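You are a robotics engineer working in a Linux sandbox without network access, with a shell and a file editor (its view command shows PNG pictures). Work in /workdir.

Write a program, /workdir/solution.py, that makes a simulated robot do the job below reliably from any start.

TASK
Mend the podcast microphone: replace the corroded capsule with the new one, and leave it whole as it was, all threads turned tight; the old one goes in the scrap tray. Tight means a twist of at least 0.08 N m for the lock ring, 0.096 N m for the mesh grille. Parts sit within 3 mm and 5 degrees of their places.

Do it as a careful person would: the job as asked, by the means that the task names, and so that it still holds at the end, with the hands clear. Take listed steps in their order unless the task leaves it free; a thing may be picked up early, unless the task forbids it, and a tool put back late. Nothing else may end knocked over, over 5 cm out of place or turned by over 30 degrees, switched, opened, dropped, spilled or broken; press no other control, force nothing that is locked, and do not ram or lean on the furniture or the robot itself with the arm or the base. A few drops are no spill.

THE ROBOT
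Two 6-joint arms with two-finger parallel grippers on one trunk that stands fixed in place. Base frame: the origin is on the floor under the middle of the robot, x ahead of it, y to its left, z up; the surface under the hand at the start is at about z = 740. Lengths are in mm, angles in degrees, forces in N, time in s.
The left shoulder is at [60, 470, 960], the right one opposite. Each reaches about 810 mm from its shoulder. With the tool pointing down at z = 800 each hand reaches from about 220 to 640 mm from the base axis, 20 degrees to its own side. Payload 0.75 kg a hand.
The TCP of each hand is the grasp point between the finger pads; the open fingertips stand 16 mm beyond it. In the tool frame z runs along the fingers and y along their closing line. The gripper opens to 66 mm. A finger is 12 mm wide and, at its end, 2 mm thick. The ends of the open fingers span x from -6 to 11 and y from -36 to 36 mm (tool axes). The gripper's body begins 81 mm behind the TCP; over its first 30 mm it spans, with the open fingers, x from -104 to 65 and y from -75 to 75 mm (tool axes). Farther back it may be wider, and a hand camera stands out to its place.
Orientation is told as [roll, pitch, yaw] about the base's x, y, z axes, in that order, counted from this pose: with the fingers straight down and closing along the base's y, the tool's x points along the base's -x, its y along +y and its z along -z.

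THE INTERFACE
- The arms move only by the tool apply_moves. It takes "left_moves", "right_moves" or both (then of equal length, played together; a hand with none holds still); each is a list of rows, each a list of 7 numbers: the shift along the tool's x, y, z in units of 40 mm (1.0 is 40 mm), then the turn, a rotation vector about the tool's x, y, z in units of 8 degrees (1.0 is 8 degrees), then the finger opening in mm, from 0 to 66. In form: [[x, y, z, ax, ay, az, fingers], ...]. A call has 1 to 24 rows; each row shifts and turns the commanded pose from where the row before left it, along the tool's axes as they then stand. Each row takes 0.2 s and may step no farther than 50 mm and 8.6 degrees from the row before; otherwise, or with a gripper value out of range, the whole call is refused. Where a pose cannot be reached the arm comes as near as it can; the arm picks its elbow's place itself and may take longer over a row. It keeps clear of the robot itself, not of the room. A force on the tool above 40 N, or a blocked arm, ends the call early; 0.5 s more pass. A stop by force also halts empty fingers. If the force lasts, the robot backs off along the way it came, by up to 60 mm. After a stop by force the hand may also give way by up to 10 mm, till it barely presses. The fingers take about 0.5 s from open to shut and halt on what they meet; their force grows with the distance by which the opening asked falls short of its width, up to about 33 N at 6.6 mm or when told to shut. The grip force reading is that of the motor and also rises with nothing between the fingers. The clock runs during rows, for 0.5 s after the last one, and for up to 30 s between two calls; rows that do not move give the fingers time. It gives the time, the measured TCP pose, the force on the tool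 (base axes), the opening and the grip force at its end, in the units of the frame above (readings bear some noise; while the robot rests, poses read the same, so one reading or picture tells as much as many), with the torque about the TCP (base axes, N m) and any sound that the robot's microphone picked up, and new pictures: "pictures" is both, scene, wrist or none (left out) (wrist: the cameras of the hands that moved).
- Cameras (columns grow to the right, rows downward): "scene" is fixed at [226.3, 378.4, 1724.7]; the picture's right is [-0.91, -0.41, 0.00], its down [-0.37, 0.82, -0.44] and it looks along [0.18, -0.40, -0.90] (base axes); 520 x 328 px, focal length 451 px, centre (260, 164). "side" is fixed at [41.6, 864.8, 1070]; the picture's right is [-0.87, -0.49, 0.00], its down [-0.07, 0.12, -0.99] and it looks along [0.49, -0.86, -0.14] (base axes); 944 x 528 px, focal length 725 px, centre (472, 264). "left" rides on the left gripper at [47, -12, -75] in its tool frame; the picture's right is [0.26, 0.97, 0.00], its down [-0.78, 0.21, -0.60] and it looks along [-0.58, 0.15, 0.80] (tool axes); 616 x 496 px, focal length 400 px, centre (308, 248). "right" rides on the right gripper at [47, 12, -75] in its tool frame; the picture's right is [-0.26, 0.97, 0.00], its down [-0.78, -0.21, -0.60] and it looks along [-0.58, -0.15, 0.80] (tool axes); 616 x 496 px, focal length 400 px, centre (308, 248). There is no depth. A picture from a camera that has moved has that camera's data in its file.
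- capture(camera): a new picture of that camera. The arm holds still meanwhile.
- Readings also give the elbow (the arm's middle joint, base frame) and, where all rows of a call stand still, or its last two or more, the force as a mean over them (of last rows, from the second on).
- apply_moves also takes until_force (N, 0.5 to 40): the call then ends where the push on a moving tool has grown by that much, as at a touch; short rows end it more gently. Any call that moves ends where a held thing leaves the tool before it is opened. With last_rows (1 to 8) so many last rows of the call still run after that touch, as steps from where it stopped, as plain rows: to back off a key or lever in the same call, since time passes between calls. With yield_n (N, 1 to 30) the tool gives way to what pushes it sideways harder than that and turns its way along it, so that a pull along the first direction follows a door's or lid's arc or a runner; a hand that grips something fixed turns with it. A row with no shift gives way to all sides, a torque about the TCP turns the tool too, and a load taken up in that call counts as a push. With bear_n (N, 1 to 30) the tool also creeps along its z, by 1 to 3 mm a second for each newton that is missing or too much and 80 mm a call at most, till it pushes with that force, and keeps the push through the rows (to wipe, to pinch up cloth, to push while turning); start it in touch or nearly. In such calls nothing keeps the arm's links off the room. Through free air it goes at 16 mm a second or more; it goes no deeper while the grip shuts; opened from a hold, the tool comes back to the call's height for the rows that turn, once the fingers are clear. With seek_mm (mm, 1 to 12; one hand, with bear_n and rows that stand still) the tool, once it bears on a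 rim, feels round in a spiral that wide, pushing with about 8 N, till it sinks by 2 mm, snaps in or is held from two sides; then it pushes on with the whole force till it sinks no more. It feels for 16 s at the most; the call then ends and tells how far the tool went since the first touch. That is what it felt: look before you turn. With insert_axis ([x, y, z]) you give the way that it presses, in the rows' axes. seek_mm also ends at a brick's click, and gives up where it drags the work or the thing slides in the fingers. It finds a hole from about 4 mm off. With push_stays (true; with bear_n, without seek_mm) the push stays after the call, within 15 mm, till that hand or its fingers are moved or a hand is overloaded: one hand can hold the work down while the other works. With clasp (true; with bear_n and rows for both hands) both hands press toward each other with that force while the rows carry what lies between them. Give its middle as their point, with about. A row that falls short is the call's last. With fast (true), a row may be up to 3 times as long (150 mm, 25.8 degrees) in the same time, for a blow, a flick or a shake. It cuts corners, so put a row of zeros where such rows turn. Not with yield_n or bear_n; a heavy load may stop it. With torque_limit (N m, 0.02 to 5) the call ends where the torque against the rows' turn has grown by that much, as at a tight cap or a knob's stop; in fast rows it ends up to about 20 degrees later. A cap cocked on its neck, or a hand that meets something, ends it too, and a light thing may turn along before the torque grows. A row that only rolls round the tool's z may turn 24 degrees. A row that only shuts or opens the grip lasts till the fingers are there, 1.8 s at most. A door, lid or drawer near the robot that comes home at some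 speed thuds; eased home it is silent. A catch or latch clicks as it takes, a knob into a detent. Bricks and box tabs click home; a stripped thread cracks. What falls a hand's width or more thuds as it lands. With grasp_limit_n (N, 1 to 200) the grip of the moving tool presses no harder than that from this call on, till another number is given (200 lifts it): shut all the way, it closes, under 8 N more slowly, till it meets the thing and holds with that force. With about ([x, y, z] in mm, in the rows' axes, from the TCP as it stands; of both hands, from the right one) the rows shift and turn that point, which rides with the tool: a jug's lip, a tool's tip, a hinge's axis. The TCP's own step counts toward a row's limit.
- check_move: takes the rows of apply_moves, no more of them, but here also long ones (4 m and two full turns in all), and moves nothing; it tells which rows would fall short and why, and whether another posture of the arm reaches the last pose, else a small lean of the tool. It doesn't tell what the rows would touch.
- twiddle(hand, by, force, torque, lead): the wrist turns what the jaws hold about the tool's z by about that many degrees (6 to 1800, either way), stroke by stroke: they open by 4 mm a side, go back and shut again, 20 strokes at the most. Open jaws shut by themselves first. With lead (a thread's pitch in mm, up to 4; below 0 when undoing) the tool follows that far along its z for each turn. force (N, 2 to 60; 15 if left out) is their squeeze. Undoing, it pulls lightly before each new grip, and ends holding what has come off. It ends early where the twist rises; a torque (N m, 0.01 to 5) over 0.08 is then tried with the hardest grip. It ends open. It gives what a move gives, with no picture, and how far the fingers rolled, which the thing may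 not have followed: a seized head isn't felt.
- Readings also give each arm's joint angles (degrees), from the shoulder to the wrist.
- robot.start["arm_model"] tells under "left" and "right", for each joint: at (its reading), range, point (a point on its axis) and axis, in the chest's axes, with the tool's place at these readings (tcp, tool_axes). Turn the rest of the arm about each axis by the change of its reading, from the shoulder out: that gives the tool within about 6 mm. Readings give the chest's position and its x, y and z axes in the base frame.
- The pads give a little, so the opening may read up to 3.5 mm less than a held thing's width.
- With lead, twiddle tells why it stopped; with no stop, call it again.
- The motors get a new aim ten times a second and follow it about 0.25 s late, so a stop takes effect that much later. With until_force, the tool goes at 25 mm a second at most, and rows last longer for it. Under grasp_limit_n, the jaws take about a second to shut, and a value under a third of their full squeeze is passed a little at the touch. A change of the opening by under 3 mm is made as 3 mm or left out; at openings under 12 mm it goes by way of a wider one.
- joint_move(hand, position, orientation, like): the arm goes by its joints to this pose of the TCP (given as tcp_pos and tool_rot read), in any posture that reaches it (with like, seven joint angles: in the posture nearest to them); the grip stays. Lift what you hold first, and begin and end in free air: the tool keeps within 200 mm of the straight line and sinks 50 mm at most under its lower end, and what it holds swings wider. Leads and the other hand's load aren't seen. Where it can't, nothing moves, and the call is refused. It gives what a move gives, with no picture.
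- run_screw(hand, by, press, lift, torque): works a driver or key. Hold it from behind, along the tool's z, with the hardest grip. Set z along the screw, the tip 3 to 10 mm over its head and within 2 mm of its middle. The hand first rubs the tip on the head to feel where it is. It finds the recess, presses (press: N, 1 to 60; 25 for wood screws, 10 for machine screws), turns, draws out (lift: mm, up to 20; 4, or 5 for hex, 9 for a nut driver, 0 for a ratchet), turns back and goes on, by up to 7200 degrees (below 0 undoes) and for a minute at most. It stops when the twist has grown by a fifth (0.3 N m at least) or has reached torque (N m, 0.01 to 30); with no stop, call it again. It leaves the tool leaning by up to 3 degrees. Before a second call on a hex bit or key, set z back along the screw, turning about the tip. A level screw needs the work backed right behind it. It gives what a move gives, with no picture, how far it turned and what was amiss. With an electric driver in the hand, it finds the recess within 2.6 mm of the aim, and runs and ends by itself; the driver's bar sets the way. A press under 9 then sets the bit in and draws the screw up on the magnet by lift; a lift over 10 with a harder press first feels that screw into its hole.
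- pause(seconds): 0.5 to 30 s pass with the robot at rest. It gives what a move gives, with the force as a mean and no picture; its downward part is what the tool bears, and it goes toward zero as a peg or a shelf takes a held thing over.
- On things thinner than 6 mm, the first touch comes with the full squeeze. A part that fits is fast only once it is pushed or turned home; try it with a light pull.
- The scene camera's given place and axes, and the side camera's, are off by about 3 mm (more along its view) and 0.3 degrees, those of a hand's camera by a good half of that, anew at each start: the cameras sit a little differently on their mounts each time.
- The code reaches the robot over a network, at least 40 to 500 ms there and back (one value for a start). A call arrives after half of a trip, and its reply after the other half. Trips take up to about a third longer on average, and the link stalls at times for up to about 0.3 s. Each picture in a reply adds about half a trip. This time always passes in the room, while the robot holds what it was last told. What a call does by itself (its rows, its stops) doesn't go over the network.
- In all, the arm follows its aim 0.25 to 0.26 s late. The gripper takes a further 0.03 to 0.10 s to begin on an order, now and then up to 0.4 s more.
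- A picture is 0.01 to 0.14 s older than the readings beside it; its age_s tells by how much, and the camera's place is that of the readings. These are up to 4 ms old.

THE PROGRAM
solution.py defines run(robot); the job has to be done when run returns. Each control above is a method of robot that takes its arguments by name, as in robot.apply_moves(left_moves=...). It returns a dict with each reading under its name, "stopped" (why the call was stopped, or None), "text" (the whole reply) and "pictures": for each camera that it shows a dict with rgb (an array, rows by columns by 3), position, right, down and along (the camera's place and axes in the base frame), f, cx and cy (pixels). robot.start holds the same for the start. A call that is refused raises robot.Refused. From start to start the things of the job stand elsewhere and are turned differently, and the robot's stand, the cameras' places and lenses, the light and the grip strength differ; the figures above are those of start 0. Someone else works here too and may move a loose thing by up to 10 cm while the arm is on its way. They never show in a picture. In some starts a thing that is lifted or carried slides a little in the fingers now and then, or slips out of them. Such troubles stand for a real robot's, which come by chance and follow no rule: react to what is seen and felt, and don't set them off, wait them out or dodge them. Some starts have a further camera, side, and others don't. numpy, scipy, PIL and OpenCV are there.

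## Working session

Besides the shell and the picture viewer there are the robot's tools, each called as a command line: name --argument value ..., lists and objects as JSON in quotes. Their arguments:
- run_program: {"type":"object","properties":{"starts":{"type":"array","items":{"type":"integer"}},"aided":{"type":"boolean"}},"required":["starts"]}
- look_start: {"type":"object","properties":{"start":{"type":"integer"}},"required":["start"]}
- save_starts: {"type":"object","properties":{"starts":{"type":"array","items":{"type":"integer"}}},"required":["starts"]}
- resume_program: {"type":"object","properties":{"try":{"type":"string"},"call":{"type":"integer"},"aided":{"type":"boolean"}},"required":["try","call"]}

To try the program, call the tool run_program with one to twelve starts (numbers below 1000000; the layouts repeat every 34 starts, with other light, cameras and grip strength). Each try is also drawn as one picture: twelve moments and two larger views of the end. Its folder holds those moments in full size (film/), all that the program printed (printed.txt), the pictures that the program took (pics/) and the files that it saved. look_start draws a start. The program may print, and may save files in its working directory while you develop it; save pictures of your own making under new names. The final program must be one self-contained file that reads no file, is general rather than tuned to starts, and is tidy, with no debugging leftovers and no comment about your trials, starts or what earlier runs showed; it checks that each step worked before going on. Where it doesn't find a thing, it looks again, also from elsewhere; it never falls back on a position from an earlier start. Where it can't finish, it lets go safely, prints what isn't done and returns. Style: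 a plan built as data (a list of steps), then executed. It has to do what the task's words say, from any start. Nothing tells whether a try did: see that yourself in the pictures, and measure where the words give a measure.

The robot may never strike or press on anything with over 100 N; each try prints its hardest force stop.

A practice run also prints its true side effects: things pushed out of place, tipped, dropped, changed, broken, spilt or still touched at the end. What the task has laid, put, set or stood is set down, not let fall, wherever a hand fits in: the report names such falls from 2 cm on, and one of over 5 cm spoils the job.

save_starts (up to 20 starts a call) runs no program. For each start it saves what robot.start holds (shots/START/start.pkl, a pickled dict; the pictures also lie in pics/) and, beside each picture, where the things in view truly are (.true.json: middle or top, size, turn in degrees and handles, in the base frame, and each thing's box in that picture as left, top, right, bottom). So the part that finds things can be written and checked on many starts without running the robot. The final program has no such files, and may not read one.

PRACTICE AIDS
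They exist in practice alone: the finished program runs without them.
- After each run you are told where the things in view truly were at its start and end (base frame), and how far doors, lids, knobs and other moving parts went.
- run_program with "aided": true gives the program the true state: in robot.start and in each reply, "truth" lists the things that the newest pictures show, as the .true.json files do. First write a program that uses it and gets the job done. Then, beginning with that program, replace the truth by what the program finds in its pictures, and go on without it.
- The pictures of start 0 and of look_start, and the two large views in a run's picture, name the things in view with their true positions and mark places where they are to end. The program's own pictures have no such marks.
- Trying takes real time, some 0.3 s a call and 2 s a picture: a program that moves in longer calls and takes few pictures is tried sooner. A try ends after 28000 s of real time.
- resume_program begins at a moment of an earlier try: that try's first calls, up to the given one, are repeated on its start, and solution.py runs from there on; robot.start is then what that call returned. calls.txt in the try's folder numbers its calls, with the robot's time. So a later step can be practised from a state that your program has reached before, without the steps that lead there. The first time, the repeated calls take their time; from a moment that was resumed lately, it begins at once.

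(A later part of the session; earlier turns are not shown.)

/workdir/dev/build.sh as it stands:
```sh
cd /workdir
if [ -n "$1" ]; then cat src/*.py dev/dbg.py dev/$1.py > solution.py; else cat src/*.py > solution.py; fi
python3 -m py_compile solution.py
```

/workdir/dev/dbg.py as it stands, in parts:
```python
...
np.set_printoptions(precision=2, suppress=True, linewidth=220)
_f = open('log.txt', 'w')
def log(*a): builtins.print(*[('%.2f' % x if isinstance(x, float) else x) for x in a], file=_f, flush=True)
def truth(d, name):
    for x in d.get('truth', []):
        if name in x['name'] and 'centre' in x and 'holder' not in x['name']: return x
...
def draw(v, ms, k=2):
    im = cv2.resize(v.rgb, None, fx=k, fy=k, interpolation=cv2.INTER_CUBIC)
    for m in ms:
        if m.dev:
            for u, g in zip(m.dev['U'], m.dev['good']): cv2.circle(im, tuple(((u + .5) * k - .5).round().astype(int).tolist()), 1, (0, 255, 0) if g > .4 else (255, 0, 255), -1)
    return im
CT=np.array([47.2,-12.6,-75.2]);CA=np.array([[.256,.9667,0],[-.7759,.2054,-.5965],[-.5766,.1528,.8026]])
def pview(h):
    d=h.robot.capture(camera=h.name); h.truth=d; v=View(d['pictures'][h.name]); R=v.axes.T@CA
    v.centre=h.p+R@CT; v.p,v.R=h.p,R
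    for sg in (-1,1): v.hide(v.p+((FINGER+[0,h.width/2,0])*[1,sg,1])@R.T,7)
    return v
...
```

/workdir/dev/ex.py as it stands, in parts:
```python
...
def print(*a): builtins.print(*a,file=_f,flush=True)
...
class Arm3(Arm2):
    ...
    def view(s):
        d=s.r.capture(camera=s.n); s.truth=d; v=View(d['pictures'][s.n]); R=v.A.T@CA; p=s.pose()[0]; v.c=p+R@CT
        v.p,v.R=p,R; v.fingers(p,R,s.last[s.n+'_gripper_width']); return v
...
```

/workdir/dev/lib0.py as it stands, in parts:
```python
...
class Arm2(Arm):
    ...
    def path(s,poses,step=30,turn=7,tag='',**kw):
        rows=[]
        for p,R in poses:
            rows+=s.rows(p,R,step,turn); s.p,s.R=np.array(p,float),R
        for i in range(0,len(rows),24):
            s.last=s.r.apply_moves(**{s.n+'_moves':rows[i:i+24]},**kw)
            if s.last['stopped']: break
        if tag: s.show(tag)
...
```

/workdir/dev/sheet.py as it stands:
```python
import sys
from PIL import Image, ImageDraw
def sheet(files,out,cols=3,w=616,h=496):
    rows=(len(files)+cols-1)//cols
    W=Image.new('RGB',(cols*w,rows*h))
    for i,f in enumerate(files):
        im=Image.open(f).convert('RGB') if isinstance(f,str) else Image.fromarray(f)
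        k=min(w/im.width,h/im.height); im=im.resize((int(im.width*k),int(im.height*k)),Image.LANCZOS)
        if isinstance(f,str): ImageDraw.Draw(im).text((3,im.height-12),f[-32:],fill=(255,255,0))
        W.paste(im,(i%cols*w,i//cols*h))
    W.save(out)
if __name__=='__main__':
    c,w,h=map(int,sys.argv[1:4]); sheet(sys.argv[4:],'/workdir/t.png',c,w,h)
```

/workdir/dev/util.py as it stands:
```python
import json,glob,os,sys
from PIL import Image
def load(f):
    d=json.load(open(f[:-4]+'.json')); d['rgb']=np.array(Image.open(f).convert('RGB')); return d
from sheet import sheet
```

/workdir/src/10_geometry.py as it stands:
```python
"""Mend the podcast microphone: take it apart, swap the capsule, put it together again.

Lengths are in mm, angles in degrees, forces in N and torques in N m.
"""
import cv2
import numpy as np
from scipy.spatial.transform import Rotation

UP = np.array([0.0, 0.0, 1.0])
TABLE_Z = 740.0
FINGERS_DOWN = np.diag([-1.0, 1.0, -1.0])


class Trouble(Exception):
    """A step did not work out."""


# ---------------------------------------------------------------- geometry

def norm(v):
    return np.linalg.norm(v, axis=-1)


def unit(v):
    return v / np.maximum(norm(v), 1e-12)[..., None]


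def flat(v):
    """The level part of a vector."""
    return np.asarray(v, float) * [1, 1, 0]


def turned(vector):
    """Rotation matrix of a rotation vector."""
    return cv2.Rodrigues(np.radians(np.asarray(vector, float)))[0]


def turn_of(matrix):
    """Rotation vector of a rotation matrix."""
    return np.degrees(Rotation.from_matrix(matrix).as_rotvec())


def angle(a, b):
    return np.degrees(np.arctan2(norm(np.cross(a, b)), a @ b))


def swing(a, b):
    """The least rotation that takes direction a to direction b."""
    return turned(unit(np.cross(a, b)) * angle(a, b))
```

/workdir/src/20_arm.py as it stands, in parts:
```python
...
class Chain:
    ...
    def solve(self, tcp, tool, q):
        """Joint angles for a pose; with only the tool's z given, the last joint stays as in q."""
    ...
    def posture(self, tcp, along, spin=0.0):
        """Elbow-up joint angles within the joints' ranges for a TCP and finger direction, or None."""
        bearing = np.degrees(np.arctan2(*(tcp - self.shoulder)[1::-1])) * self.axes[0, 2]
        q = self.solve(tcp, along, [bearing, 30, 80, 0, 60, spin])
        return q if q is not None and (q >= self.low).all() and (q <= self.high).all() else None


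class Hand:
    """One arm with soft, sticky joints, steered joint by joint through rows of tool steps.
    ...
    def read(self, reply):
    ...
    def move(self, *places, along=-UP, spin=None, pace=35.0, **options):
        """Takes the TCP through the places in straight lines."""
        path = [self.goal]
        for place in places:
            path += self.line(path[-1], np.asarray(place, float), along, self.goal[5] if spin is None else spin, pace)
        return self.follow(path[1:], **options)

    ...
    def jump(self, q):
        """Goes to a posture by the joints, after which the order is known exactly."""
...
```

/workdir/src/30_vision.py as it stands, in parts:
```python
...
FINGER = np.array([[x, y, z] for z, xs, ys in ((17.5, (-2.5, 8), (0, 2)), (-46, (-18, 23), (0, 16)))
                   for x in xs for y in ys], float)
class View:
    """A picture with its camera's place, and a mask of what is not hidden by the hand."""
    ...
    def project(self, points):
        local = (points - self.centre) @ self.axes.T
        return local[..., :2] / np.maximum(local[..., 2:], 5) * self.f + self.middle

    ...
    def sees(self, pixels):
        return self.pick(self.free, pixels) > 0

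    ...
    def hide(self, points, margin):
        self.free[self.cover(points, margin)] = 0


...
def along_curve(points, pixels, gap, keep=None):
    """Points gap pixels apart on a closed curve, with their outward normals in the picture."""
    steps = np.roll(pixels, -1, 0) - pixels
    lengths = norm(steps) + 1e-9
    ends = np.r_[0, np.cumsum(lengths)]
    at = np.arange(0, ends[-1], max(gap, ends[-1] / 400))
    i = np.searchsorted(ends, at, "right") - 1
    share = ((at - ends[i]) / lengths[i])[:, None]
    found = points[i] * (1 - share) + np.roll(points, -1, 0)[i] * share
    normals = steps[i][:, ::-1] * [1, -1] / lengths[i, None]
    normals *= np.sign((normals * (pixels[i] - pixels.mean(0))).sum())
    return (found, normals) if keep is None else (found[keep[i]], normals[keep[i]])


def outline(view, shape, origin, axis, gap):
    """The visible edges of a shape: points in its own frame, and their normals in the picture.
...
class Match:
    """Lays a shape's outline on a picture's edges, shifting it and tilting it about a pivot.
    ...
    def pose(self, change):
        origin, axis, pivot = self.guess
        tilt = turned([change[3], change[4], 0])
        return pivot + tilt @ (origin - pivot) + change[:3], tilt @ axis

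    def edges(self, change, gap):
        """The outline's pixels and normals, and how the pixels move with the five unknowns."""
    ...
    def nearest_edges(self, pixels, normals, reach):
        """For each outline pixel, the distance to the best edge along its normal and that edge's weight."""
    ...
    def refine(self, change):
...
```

View /workdir/t.png

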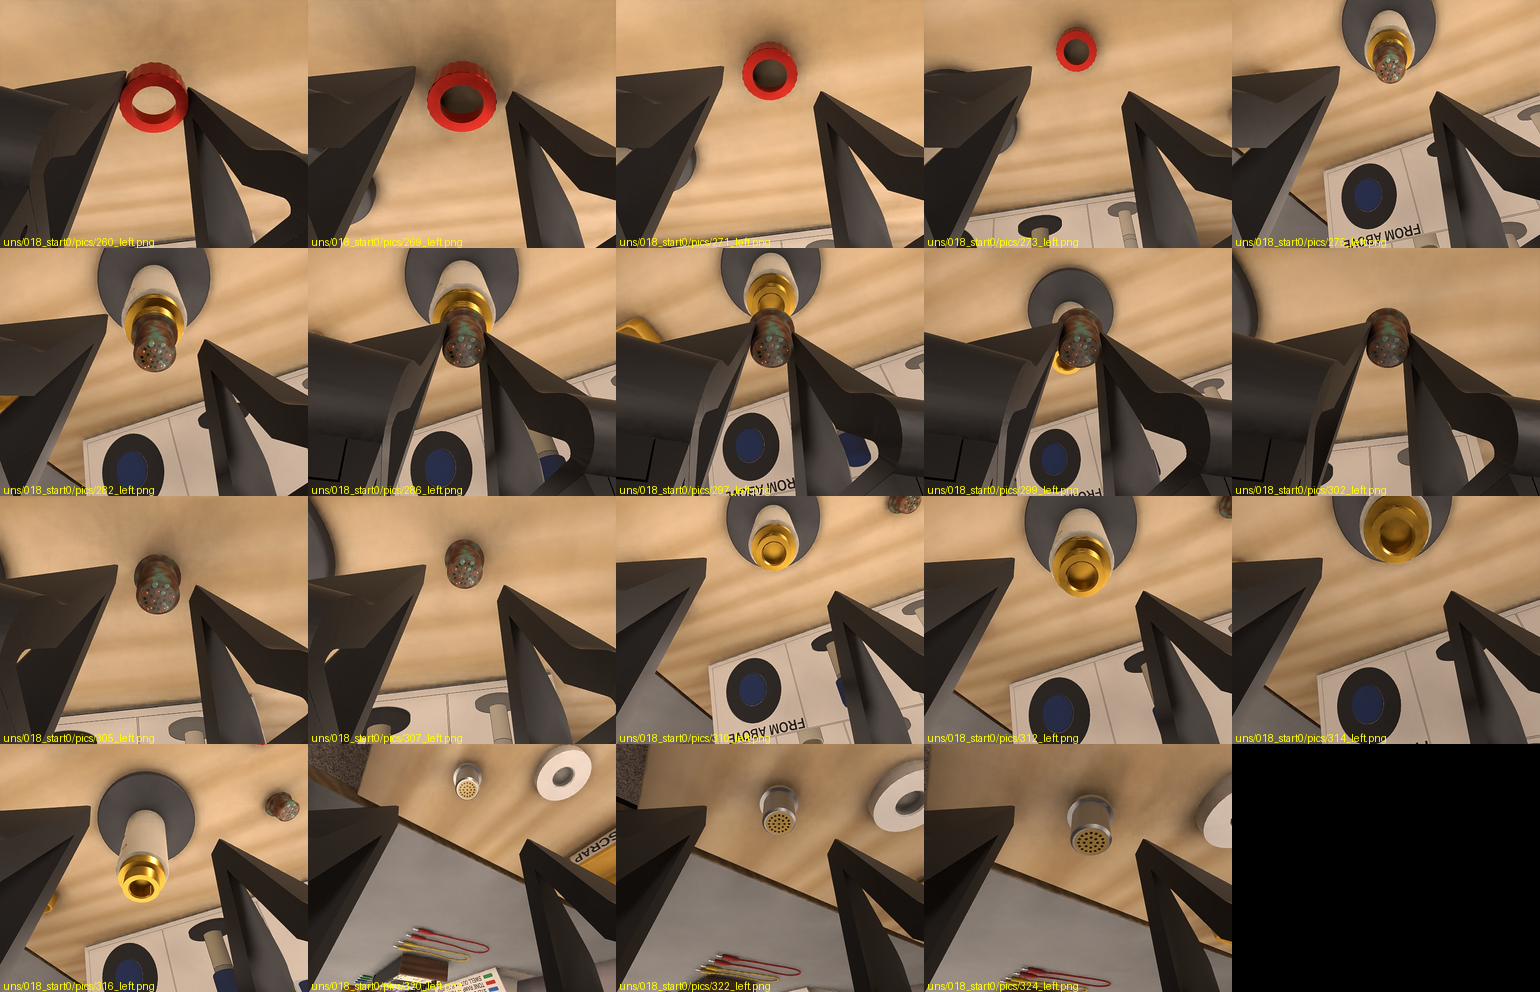

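```bash
cd /workdir && cat > dev/crop.py <<'EOF'
import sys
from PIL import Image, ImageDraw
# usage: crop.py size cols file:cx:cy:half ...
S,C=int(sys.argv[1]),int(sys.argv[2]); A=sys.argv[3:]
W=Image.new('RGB',(S*C,S*((len(A)+C-1)//C)))
for i,a in enumerate(A):
    f,x,y,h=a.split(':'); x,y,h=int(x),int(y),int(h)
    W.paste(Image.open(f).convert('RGB').crop((x-h,y-h,x+h,y+h)).resize((S,S),Image.BICUBIC),(i%C*S,i//C*S))
W.save('/workdir/t.png')
EOF
P=runs/018_start0/pics; ls $P | grep side.png | tr '\n' ' '; python3 dev/crop.py 400 3 $P/312_left.png:316:130:90 $P/316_left.png:285:255:70 $P/324_left.png:335:160:70 $P/296_side.png:449:335:40 $P/269_left.png:308:195:85 $P/282_left.png:308:165:90
```

```text
262_side.png 264_side.png 266_side.png 288_side.png 290_side.png 292_side.png 294_side.png 296_side.png 317_side.png 
```

View /workdir/t.png

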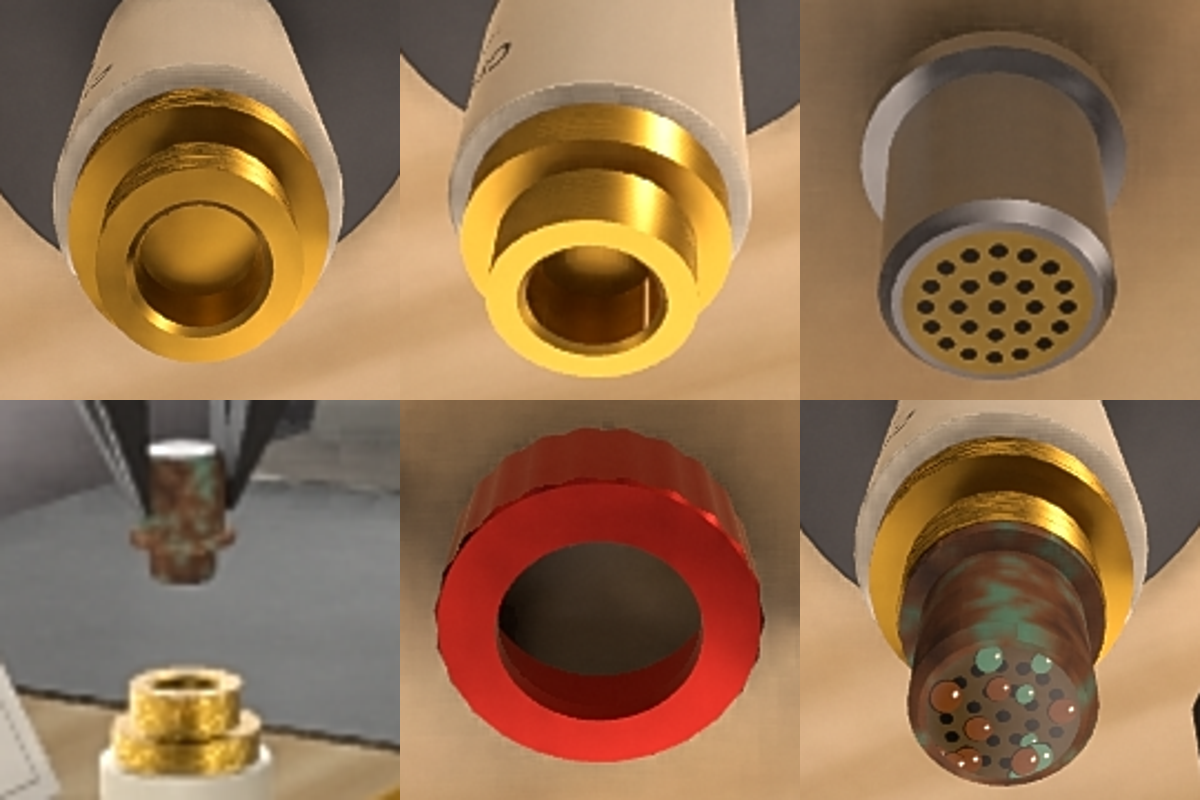

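```bash
cd /workdir && ls runs/006_start0/pics/*left.png runs/007_start0/pics/*left.png runs/008_start0/pics/*left.png runs/009_start0/pics/*left.png | sed 's/runs.//;s/_start0.pics//;s/_left.png//' | tr '\n' ' '; python3 dev/sheet.py 6 256 206 $(ls runs/006_start0/pics/*left.png | grep -v /000) $(ls runs/007_start0/pics/*left.png | head -7) runs/010_start0/pics/*left.png
```

```text
006/000 006/005 006/013 006/021 006/030 006/044 007/047 007/051 007/053 007/058 007/066 007/075 007/090 007/094 007/098 008/096 008/109 008/121 008/134 009/205 009/207 009/209 009/211 009/213 009/218 009/221 009/223 009/232 009/240 
```

View /workdir/t.png

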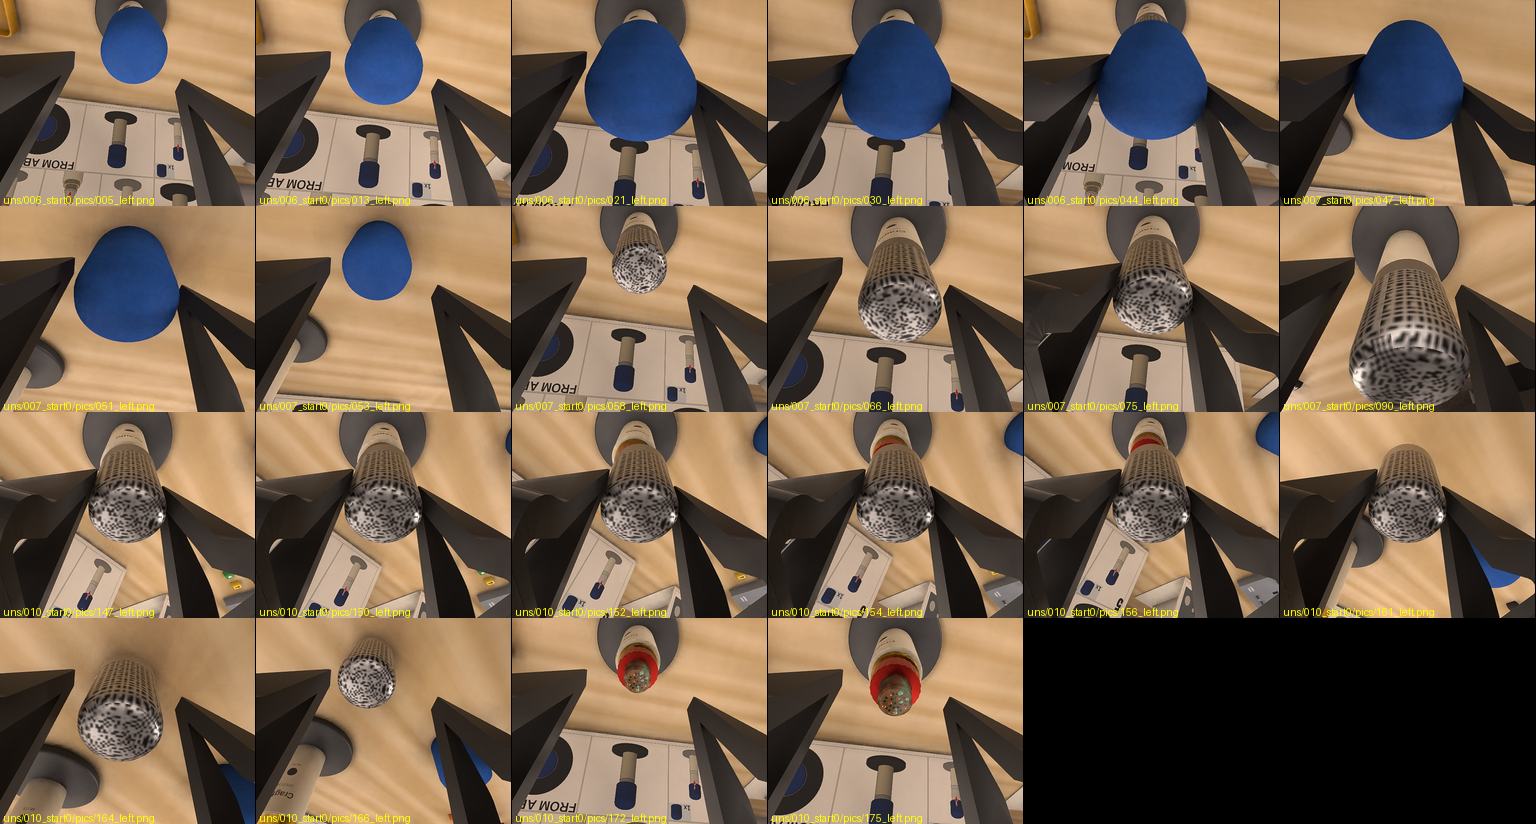

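```bash
cd /workdir && cat > dev/p4.py <<'EOF'
def run(robot):
    L=Hand(robot,'left'); L.jump(L.q); E=turned([.55,-2,0]); D=-E.T@UP; meta=[]
    L.move(L.p+[-10,30,150],along=L.axes[:,2]); L.move([330,30,940],along=D)
    for name,P,h,yaw in (('new',(294,-86),31,-60),('bare',(484,158),113,-50),('grille',(346,121),58,-90),('foam',(337,270),58,60),('ring',(440,289),14,-40),('old',(520,292),31,-60)):
        P=np.r_[P,739.]; d=np.array([np.cos(np.radians(yaw)),np.sin(np.radians(yaw)),0])
        L.move(flat(L.p)+UP*900,along=D)
        for k,(back,z) in enumerate(((50,h+30),(80,max(h-20,30)),(115,max(h-50,30)))):
            if name in('bare','old','ring'): z=max(z,60)
            T=P-d*back+UP*z; sp=L.chain.posture(T,D)[0]+yaw
            if k==0: L.move(flat(T)+UP*900,along=D,spin=sp)
            L.move(T,along=D,spin=sp,pace=15); v=pview(L); meta.append((name,P,L.truth['pictures']['left'],L.p,L.width))
    pickle.dump(meta,open('meta.pkl','wb'))
EOF
sh dev/build.sh p4
```

```text
(no output)
```

resume_program --try "018_start0" --call 274 --aided true

```text
start 0: the program ran to its end; ended at 475 s after 52 calls; force stops 0; side effects: none; picture: runs/019_start0/film.png
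truly, at the start (base frame, mm): podcast microphone middle [479.0, 156.0, 796.0], turned -60.0 degrees; new capsule middle [294.0, -88.0, 755.0], turned -145.0 degrees; foam windscreen middle [479.0, 156.0, 876.0], turned -60.0 degrees; mesh grille middle [479.0, 156.0, 864.0], turned -60.0 degrees; scrap tray top [502.0, -70.0, 744.0], turned -90.0 degrees; capsule holder middle [362.0, -40.0, 746.0], turned 90.0 degrees; scrap tray middle [502.0, -70.0, 753.0], turned -90.0 degrees; red plug middle [408.0, -425.0, 745.0], turned 90.0 degrees; black keycap middle [362.0, 456.0, 745.0], turned -84.0 degrees
truly, at the end (base frame, mm): podcast microphone middle [484.0, 155.0, 796.0], turned -46.0 degrees; new capsule middle [294.0, -88.0, 755.0], turned -145.0 degrees; foam windscreen middle [337.0, 267.0, 769.0], turned -62.0 degrees; lock ring middle [468.0, 341.0, 747.0], turned 107.0 degrees; mesh grille middle [346.0, 118.0, 769.0], turned 43.0 degrees; corroded capsule middle [518.0, 290.0, 755.0], turned -29.0 degrees; scrap tray top [502.0, -70.0, 744.0], turned -90.0 degrees; jog wheel middle [542.0, 450.0, 748.0], turned 90.0 degrees; red plug middle [408.0, -425.0, 745.0], turned 90.0 degrees; red plug middle [408.0, -465.0, 745.0], turned 90.0 degrees; leaflet middle [754.0, 153.0, 873.0], turned -88.0 degrees; capsule holder middle [362.0, -40.0, 746.0], turned 90.0 degrees; red patch lead middle [524.0, -445.0, 742.0]; scrap tray middle [502.0, -70.0, 753.0], turned -90.0 degrees; leaflet middle [730.0, 710.0, 873.0], turned -90.0 degrees
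```

```bash
cd /workdir && cat > dev/bundle.py <<'EOF'
import sys,glob,json,pickle
from PIL import Image
sys.path.insert(0,'dev')
for f in ('src/10_geometry.py','src/30_vision.py'): exec(open(f).read())
exec(open('dev/dbg.py').read().replace("open('log.txt', 'w')","sys.stdout")); exec(open('dev/util.py').read())
P0=dict(br=(54,.1),bz0=(1,1),bz1=(8,1.5),br2=(52,1),bz2=(10,1),yr=(20.5,.1),yz0=(10,2),yz1=(95,.3),tr=(18,.5),tz=(102.5,1),nr=(13,.5),nz=(113,.2),sr=(9,.7),
 rr=(16.4,.1),rh=(14,.4),rz=(105,.4),ri=(10.4,.5),cz=(104,.4),fz=(9,.5),fh=(2.5,.7),fr=(12.5,.15),cr=(9.7,.3),ch=(29.5,.5),cr2=(8.7,.5),ch2=(30.5,.4),gd=(7.7,.5),
 gr=(20.5,.1),gh=(52,2),gr2=(19,1),gh2=(56,1),gr3=(15,2),gh3=(58,.3),
 mr=(27.5,.1),mz=(107,.4),mr0=(26,1),mh0=(2,1),mq=(12,2),mh=(58,.3))
K=list(P0); x0=np.array([P0[k][0] for k in K]); s0=np.array([P0[k][1] for k in K])
def up(shape,z): return [([(r,h+z) for r,h in p],[(r,h+z,s) for r,h,s in c]) for p,c in shape]
def shapes(x):
    g=type('g',(),dict(zip(K,x)))
    base=[([(g.br,g.bz0),(g.br,g.bz1),(g.br2,g.bz2)],[])]
    body=lambda c:[([(g.yr,g.yz0),(g.yr,g.yz1)],[(g.yr,g.yz1,1)]*c)]
    thread=[([(g.tr,g.yz1),(g.tr,g.tz)],[(g.tr,g.tz,1)])]
    neck=lambda c:[([(g.nr,g.tz),(g.nr,g.nz)],[(g.nr,g.nz,1),(g.sr,g.nz,0)]*c)]
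    ring=lambda c:[([(g.rr,0),(g.rr,g.rh)],[(g.rr,g.rh,1)]+[(g.ri,g.rh,1)]*c)]
    flange=[([(g.fr,g.fz),(g.fr,g.fz+g.fh)],[])]
    head=lambda z,c:[([(g.cr,z),(g.cr,g.ch),(g.cr2,g.ch2)],[(g.cr,g.ch,1),(g.gd,g.ch2,0)]*c)]
    grille=[([(g.gr,0),(g.gr,g.gh),(g.gr2,g.gh2),(g.gr3,g.gh3)],[])]
    foam=[([(g.mr0,0),(g.mr,g.mh0)]+[(g.mr-g.mq+g.mq*np.cos(a),g.mh-g.mq+g.mq*np.sin(a)) for a in np.linspace(0,np.pi/2,5)],[])]
    return dict(bare=base+body(1)+thread+neck(1),new=flange+head(g.fz+g.fh,1),old=flange+head(g.fz+g.fh,0),ring=ring(1),grille=grille,foam=foam,
      mold=base+body(1)+thread+neck(0)+up(flange+head(g.fz+g.fh,0),g.cz),mring=base+body(1)+thread+up(ring(0),g.rz)+up(head(g.rz+g.rh-g.cz,0),g.cz),
      mgrille=base+body(0)+up(grille,g.yz1),mfoam=base+body(0)+up(grille,g.yz1)+up(foam,g.mz))
def mk(pic,w):
    v=View(pic); R=v.axes.T@CA; v.p=v.centre-R@CT; v.R=R
    for sg in (-1,1): v.hide(v.p+((FINGER+[0,w/2,0])*[1,sg,1])@R.T,7)
    return v
items=[(n,P,mk(pic,w)) for n,P,pic,p,w in pickle.load(open('runs/019_start0/meta.pkl','rb'))]
def add(n,P,run,*ids):
    for i in ids:
        i,w=i if isinstance(i,tuple) else (i,66)
        items.append((n,np.array(P,float),mk(load('runs/%03d_start0/pics/%03d_left.png'%(run,i)),w)))
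add('mfoam',(479,160,739),6,5,13,21); add('foam',(337,271,739),7,51,53); add('mgrille',(479,161,739),7,58,66,90); add('grille',(346,121,739),10,164,166)
add('mring',(484,159,739),10,172,175); add('mring',(484,159,739),16,181,185,188); add('mring',(484,159,739),17,180,185)
add('ring',(440,290,739),18,(269,50),(271,50),(273,50)); add('mold',(484,159,739),18,(276,50),(282,50)); add('bare',(484,159,739),18,310,312,314,316); add('new',(294,-85,739),18,320,322,324); add('old',(520,293,739),18,(305,40),(307,40))
E=turned([.55,-2,0]); x=x0.copy(); S=shapes(x); ms=[]
for n,P,v in items: ms.append(Match(v,S[n],v.p+E.T@(P-v.p),E.T@UP,v.p,(3,3,3,.8,.8)))
def resid(m,shape,c,Q,N,T):
    o,a=m.pose(c); P,_=outline(m.view,shape,o,a,1.); t=outline.tags; U=m.view.project(o+P@swing(UP,a).T)
    d=norm(Q[:,None]-U[None])+1e3*(T[:,None]!=t[None]); j=d.argmin(1)
    return ((Q-U[j])*N).sum(1)
for it in range(5):
    H=np.diag(s0**-2); b=-(x-x0)/s0**2; S=shapes(x); SS=[shapes(x+.1*e) for e in np.eye(len(x))]
    for (n,P,v),m in zip(items,ms):
        m.shape=S[n]; m.score,m.change,_=m.refine(m.change); d=m.dev=m.last
        U,N,mo=m.edges(m.change,3.); T=outline.tags; ok=v.sees(U); U,N,T,mo=U[ok],N[ok],T[ok],mo[ok]
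        g,w=m.nearest_edges(U,N,3 if it<2 else 2); Q=U+N*g[:,None]; w=w/(1+(g/(2 if it<2 else 1))**2)**2/4
        r0=resid(m,S[n],m.change,Q,N,T); Jp=(mo*N[:,:,None]).sum(1)
        Js=np.array([(r0-resid(m,s[n],m.change,Q,N,T))*10 if s[n]!=S[n] else 0*r0 for s in SS]).T.clip(-8,8)
        A=np.linalg.inv(Jp.T@(Jp*w[:,None])+np.diag(m.spread**-2)); B=Js.T@(Jp*w[:,None])
        H+=Js.T@(Js*w[:,None])-B@A@B.T; b+=Js.T@(w*g)-B@A@(Jp.T@(w*g)-m.change/m.spread**2)
    x+=np.linalg.solve(H,b); print(it,np.mean([m.score for m in ms]))
print(' '.join('%s=%.2f(%.2f)'%t for t in zip(K,x,np.sqrt(np.diag(np.linalg.inv(H))))))
ims=[]
for (n,P,v),m in zip(items,ms):
    o,a=m.pose(m.change); e=swing(a,UP); d=m.dev
    print(n,v.p+e@(o-v.p),turn_of(e)[:2],'%.2f'%m.score,{int(k):round(float(d['good'][d['K']==k].mean()),1) for k in np.unique(d['K'])})
    lo,hi=d['U'].min(0),d['U'].max(0); c=lo+hi; h=(hi-lo).max()+14
    ims.append(np.array(Image.fromarray(draw(v,[m])).crop((int(c[0]-h),int(c[1]-h),int(c[0]+h),int(c[1]+h)))))
pickle.dump(ims,open('/tmp/ims.pkl','wb'))
sheet([ims[i] for i in (1,2,4,5,7,8,10,13,14,17,24,26)],'t.png',4,360,360)
EOF
python3 dev/bundle.py
```

```text
Traceback (most recent call last):
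  File "/workdir/dev/bundle.py", line 37, in <module>
    add('ring',(440,290,739),18,(269,50),(271,50),(273,50)); add('mold',(484,159,739),18,(276,50),(282,50)); add('bare',(484,159,739),18,310,312,314,316); add('new',(294,-85,739),18,320,322,324); add('old',(520,293,739),18,(305,40),(307,40))
                                                             ~~~^^^^^^^^^^^^^^^^^^^^^^^^^^^^^^^^^^^^^^^^^^^
  File "/workdir/dev/bundle.py", line 34, in add
    items.append((n,np.array(P,float),mk(load('runs/%03d_start0/pics/%03d_left.png'%(run,i)),w)))
                                         ~~~~^^^^^^^^^^^^^^^^^^^^^^^^^^^^^^^^^^^^^^^^^^^^^^^
  File "<string>", line 4, in load
FileNotFoundError: [Errno 2] No such file or directory: 'runs/018_start0/pics/276_left.json'
```

View /workdir/t.png

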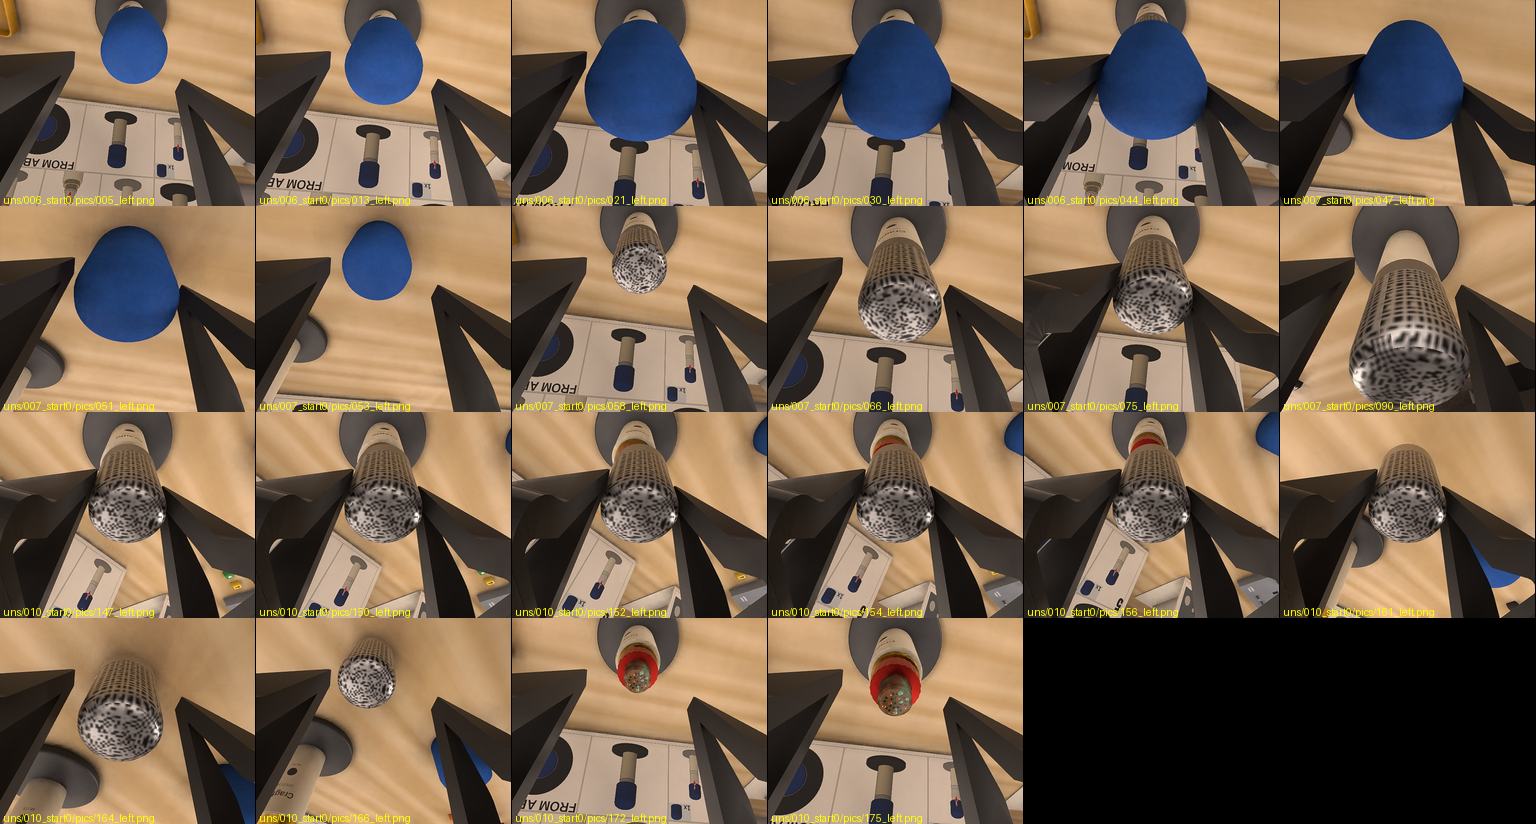

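```bash
cd /workdir && ls runs/018_start0/pics | grep '27._left.png'; sed -i 's/(276,50)/(275,50)/' dev/bundle.py; sed -i "s/^def add(n,P,run/items=[(n,np.array([468,344,739.]) if n=='ring' else P,v) for n,P,v in items]\ndef add(n,P,run/" dev/bundle.py; python3 dev/sheet.py 6 256 206 runs/019_start0/pics/*left.png; cp t.png t2.png; python3 dev/bundle.py
```

```text
271_left.png
273_left.png
275_left.pngTraceback (most recent call last):
  File "/workdir/dev/bundle.py", line 51, in <module>
    r0=resid(m,S[n],m.change,Q,N,T); Jp=(mo*N[:,:,None]).sum(1)
  File "/workdir/dev/bundle.py", line 42, in resid
    o,a=m.pose(c); P,_=outline(m.view,shape,o,a,1.); t=outline.tags; U=m.view.project(o+P@swing(UP,a).T)
                       ~~~~~~~^^^^^^^^^^^^^^^^^^^^^
  File "<string>", line 86, in outline
  File "<string>", line 62, in along_curve
IndexError: index 126 is out of bounds for axis 0 with size 126
```

View /workdir/t2.png

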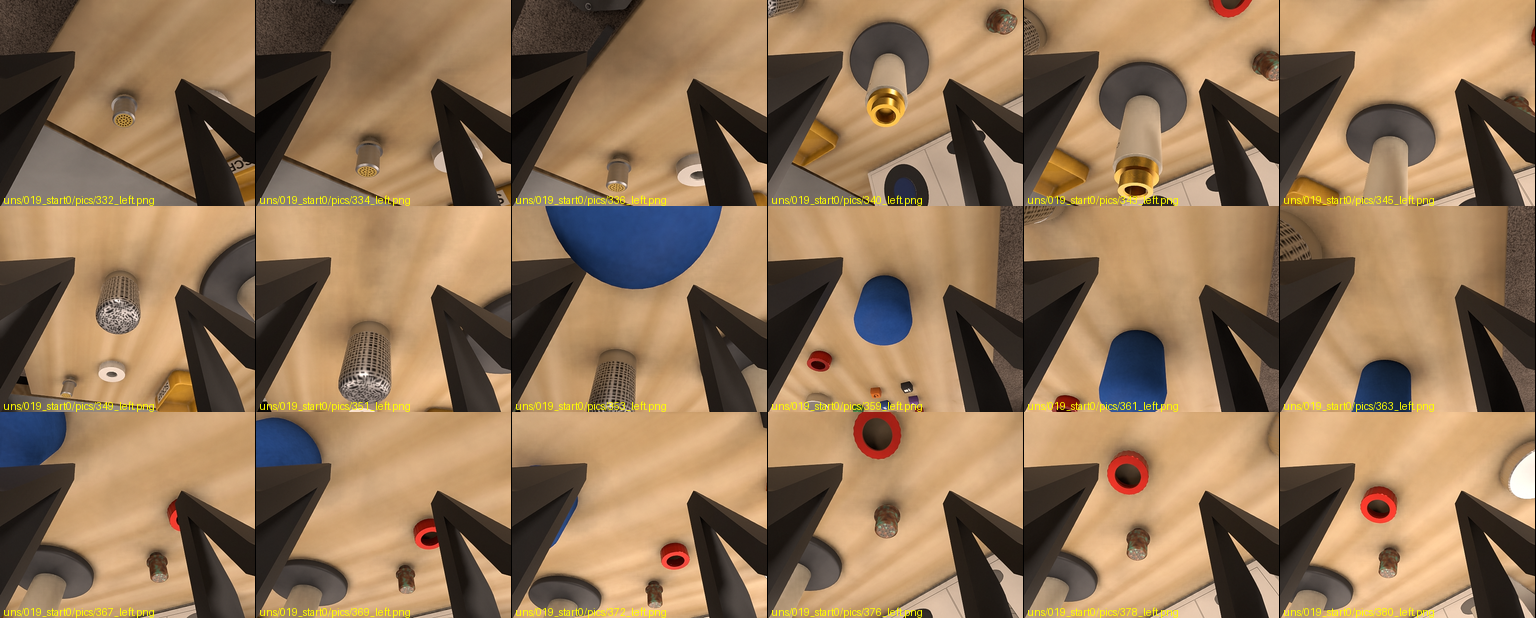

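View /workdir/t.png

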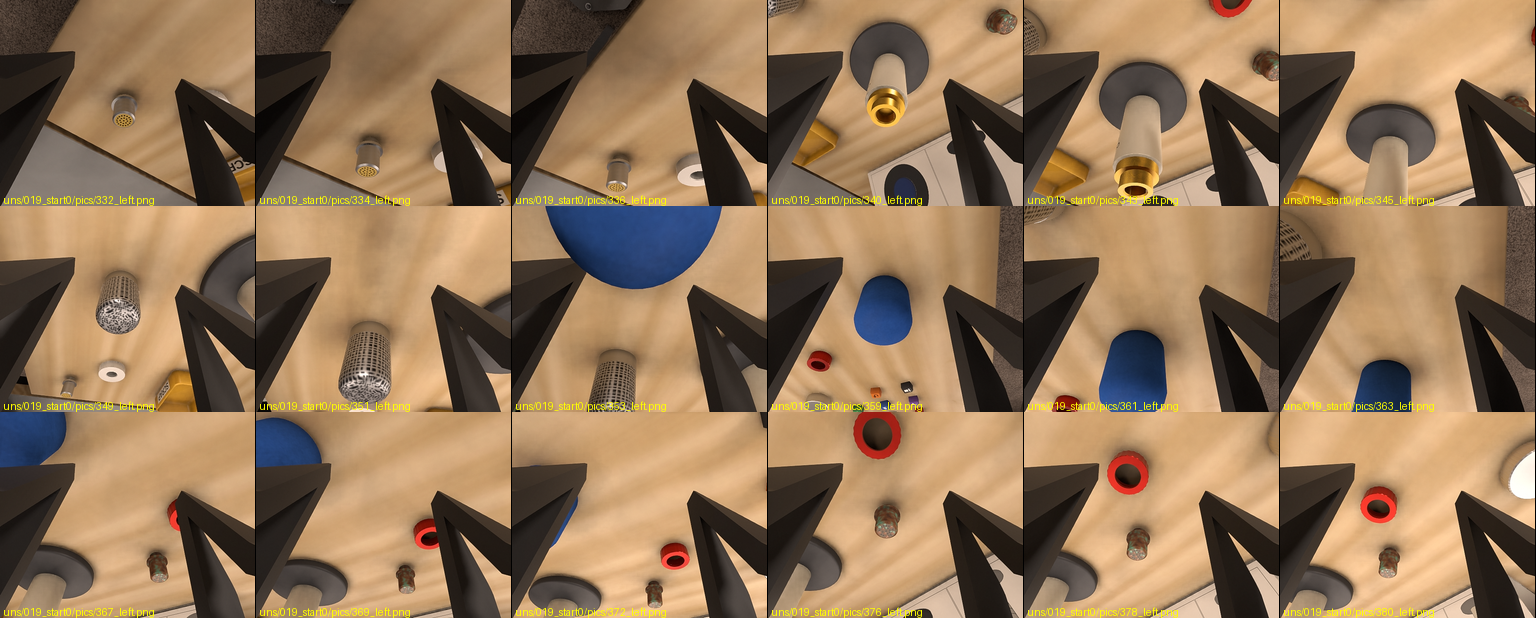

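```bash
cd /workdir && sed -i 's/at = np.arange(0, ends\[-1\], max(gap, ends\[-1\] \/ 400))/at = np.linspace(0, ends[-1], int(min(ends[-1] \/ gap, 400)) + 1, endpoint=False)/' src/30_vision.py && time python3 dev/bundle.py
```

```text
0 0.8052597
1 0.8765389
2 0.88295186
3 0.8859008
4 0.89214814
br=53.96(0.08) bz0=1.21(0.41) bz1=9.03(0.29) br2=52.47(0.78) bz2=10.45(0.68) yr=20.54(0.03) yz0=16.40(0.33) yz1=95.00(0.15) tr=17.50(0.04) tz=102.86(0.15) nr=13.05(0.04) nz=112.92(0.14) sr=9.25(0.04) rr=16.31(0.04) rh=13.49(0.14) rz=104.99(0.19) ri=10.25(0.07) cz=103.98(0.22) fz=8.36(0.23) fh=2.56(0.17) fr=12.60(0.05) cr=10.07(0.03) ch=29.51(0.18) cr2=9.02(0.21) ch2=30.58(0.21) gd=8.07(0.08) gr=20.33(0.06) gh=51.53(0.30) gr2=18.56(0.13) gh2=56.17(0.20) gr3=15.55(0.61) gh3=57.97(0.26) mr=27.45(0.08) mz=106.83(0.34) mr0=25.73(0.37) mh0=2.95(0.39) mq=11.67(0.49) mh=57.70(0.26)
new [299.48 -80.2  737.42] [-0.03 -1.68] 0.79 {0: 0.8, 10: 0.8, 11: 0.9, 12: 0.6}
new [302.16 -79.38 737.3 ] [ 0.02 -1.68] 0.90 {0: 0.9, 10: 0.9, 11: 1.0, 12: 0.8}
new [304.09 -78.4  736.89] [ 0.13 -1.71] 0.90 {0: 0.9, 10: 0.9, 11: 1.0, 12: 0.9}
bare [487.4  160.2  738.66] [ 0.6  -1.98] 0.96 {0: 1.0, 10: 1.0, 11: 0.8, 20: 1.0, 21: 0.9, 30: 0.9, 31: 1.0, 32: 1.0}
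bare [488.96 162.31 738.68] [ 0.58 -1.82] 0.94 {0: 1.0, 10: 0.9, 11: 0.7, 20: 1.0, 21: 1.0, 30: 0.9, 31: 1.0, 32: 0.9}
bare [491.35 164.12 738.93] [ 0.59 -1.74] 0.97 {0: 1.0, 10: 0.9}
grille [350.73 122.32 737.36] [ 0.09 -1.82] 0.89 {0: 0.9}
grille [353.53 122.18 737.13] [ 0.31 -1.87] 0.86 {0: 0.9}
grille [356.23 121.79 737.67] [ 0.18 -1.8 ] 0.98 {0: 1.0}
foam [334.12 274.13 737.91] [ 0.15 -2.02] 1.00 {0: 1.0}
foam [332.25 275.99 738.53] [ 0.31 -2.06] 0.97 {0: 1.0}
foam [330.04 277.3  739.83] [ 0.31 -2.07] 1.00 {0: 1.0}
ring [467.67 348.4  738.57] [ 0.33 -2.12] 1.00 {0: 1.0, 1: 1.0}
ring [469.25 349.96 738.94] [ 0.23 -2.12] 1.00 {0: 1.0, 1: 1.0, 2: 1.0}
ring [470.72 351.81 739.33] [ 0.12 -1.98] 0.97 {0: 1.0, 1: 0.9, 2: 1.0}
old [522.75 293.31 738.48] [ 0.55 -1.9 ] 0.86 {0: 0.9, 10: 0.8}
old [524.68 293.99 739.01] [ 0.52 -1.8 ] 0.83 {0: 0.9, 10: 0.8}
old [526.6  295.05 739.75] [ 0.51 -1.64] 0.89 {0: 1.0, 10: 0.8}
mfoam [479.45 160.82 738.32] [ 0.59 -1.97] 0.96 {0: 1.0, 10: 1.0, 30: 0.9}
mfoam [479.91 161.23 738.6 ] [ 0.53 -1.99] 0.94 {0: 1.0, 10: 1.0, 30: 0.9}
mfoam [480.04 160.93 738.15] [ 0.54 -1.93] 0.91 {0: 1.0, 10: 1.0, 30: 0.9}
foam [338.56 271.37 737.67] [ 0.15 -1.57] 0.88 {0: 0.9}
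foam [338.29 271.02 738.08] [ 0.33 -1.86] 0.91 {0: 0.9}
mgrille [479.72 160.89 738.17] [ 0.58 -1.89] 0.92 {0: 1.0, 10: 1.0, 20: 0.9}
mgrille [479.87 161.09 738.08] [ 0.55 -1.95] 0.90 {0: 1.0, 10: 1.0, 20: 0.8}
mgrille [478.99 159.69 739.05] [ 0.49 -2.21] 0.87 {0: 1.0, 10: 1.0, 20: 0.8}
grille [351.11 129.41 733.16] [-0.66 -1.69] 0.58 {0: 0.6}
grille [350.63 126.69 732.9 ] [-0.55 -1.36] 0.60 {0: 0.6}
mring [485.71 159.13 738.43] [ 0.53 -2.02] 0.94 {0: 1.0, 10: 1.0, 11: 0.6, 20: 0.9, 21: 0.9, 30: 1.0, 31: 1.0, 40: 0.9}
mring [485.63 159.24 738.74] [ 0.51 -2.01] 0.92 {0: 1.0, 10: 1.0, 11: 0.6, 20: 1.0, 21: 0.9, 30: 0.9, 31: 0.9, 40: 0.9}
mring [485.3  159.42 738.55] [ 0.53 -2.05] 0.93 {0: 1.0, 10: 1.0, 11: 0.5, 20: 1.0, 21: 0.8, 30: 0.9, 31: 1.0, 40: 0.9}
mring [484.49 159.76 738.37] [ 0.55 -2.1 ] 0.90 {0: 1.0, 10: 1.0, 11: 0.6, 20: 1.0, 21: 0.9, 30: 1.0, 31: 0.5, 40: 0.9}
mring [484.43 159.97 738.6 ] [ 0.55 -2.11] 0.90 {0: 1.0, 10: 1.0, 11: 0.4, 20: 1.0, 21: 0.9, 30: 0.9, 31: 0.7, 40: 0.9}
mring [483.95 158.61 738.49] [ 0.54 -2.08] 0.86 {0: 1.0, 10: 1.0, 11: 0.4, 20: 0.9, 21: 1.0, 30: 1.0, 31: 0.2, 40: 0.9}
mring [483.99 158.1  738.87] [ 0.53 -2.08] 0.84 {0: 1.0, 10: 0.9, 11: 0.3, 20: 0.9, 21: 1.0, 30: 1.0, 31: 0.2, 40: 0.9}
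ring [441.8  289.84 738.4 ] [ 0.56 -1.9 ] 0.83 {0: 0.9, 1: 0.4, 2: 1.0}
ring [441.75 289.33 738.05] [ 0.57 -1.84] 0.95 {0: 0.9, 1: 0.9, 2: 1.0}
ring [441.66 288.97 738.21] [ 0.64 -1.79] 0.96 {0: 0.9, 1: 1.0, 2: 1.0}
mold [484.82 159.13 738.1 ] [ 0.61 -2.  ] 0.91 {0: 1.0, 10: 1.0, 11: 0.4, 20: 0.9, 21: 0.9, 30: 0.8, 40: 0.9, 50: 1.0}
mold [485.45 159.08 738.17] [ 0.6  -2.01] 0.88 {0: 1.0, 10: 1.0, 11: 0.3, 20: 1.0, 21: 0.9, 30: 0.9, 40: 0.6, 50: 0.9}
bare [485.21 158.98 738.58] [ 0.57 -2.04] 0.89 {0: 1.0, 10: 1.0, 11: 0.6, 20: 0.9, 21: 0.8, 30: 0.7, 31: 0.9, 32: 1.0}
bare [485.11 158.9  738.22] [ 0.58 -2.06] 0.93 {0: 1.0, 10: 1.0, 11: 0.6, 20: 1.0, 21: 0.9, 30: 0.9, 31: 0.9, 32: 0.9}
bare [484.2  158.06 738.45] [ 0.64 -2.02] 0.85 {0: 1.0, 10: 1.0, 11: 0.0, 20: 0.9, 21: 0.6, 30: 0.6, 31: 0.9, 32: 0.8}
bare [487.01 161.21 738.78] [ 0.53 -1.98] 0.96 {0: 1.0, 10: 1.0, 11: 0.8, 20: 1.0, 21: 1.0, 30: 0.9, 31: 0.9, 32: 1.0}
new [297.04 -80.78 737.09] [-0.06 -1.77] 0.62 {0: 0.9, 10: 0.6, 11: 1.0, 12: 0.3}
new [297.93 -81.36 736.93] [ 0.09 -1.97] 0.72 {0: 0.8, 10: 0.7, 11: 0.9, 12: 0.6}
new [297.98 -81.64 737.09] [ 0.03 -2.09] 0.85 {0: 0.9, 10: 0.9, 11: 1.0, 12: 0.6}
old [519.72 293.34 738.28] [ 0.82 -1.82] 0.95 {0: 1.0, 10: 0.9}
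old [519.7  293.16 737.8 ] [ 0.83 -1.84] 0.92 {0: 1.0, 10: 0.9}
real	1m8.857s
user	1m13.780s
sys	0m0.510s
```

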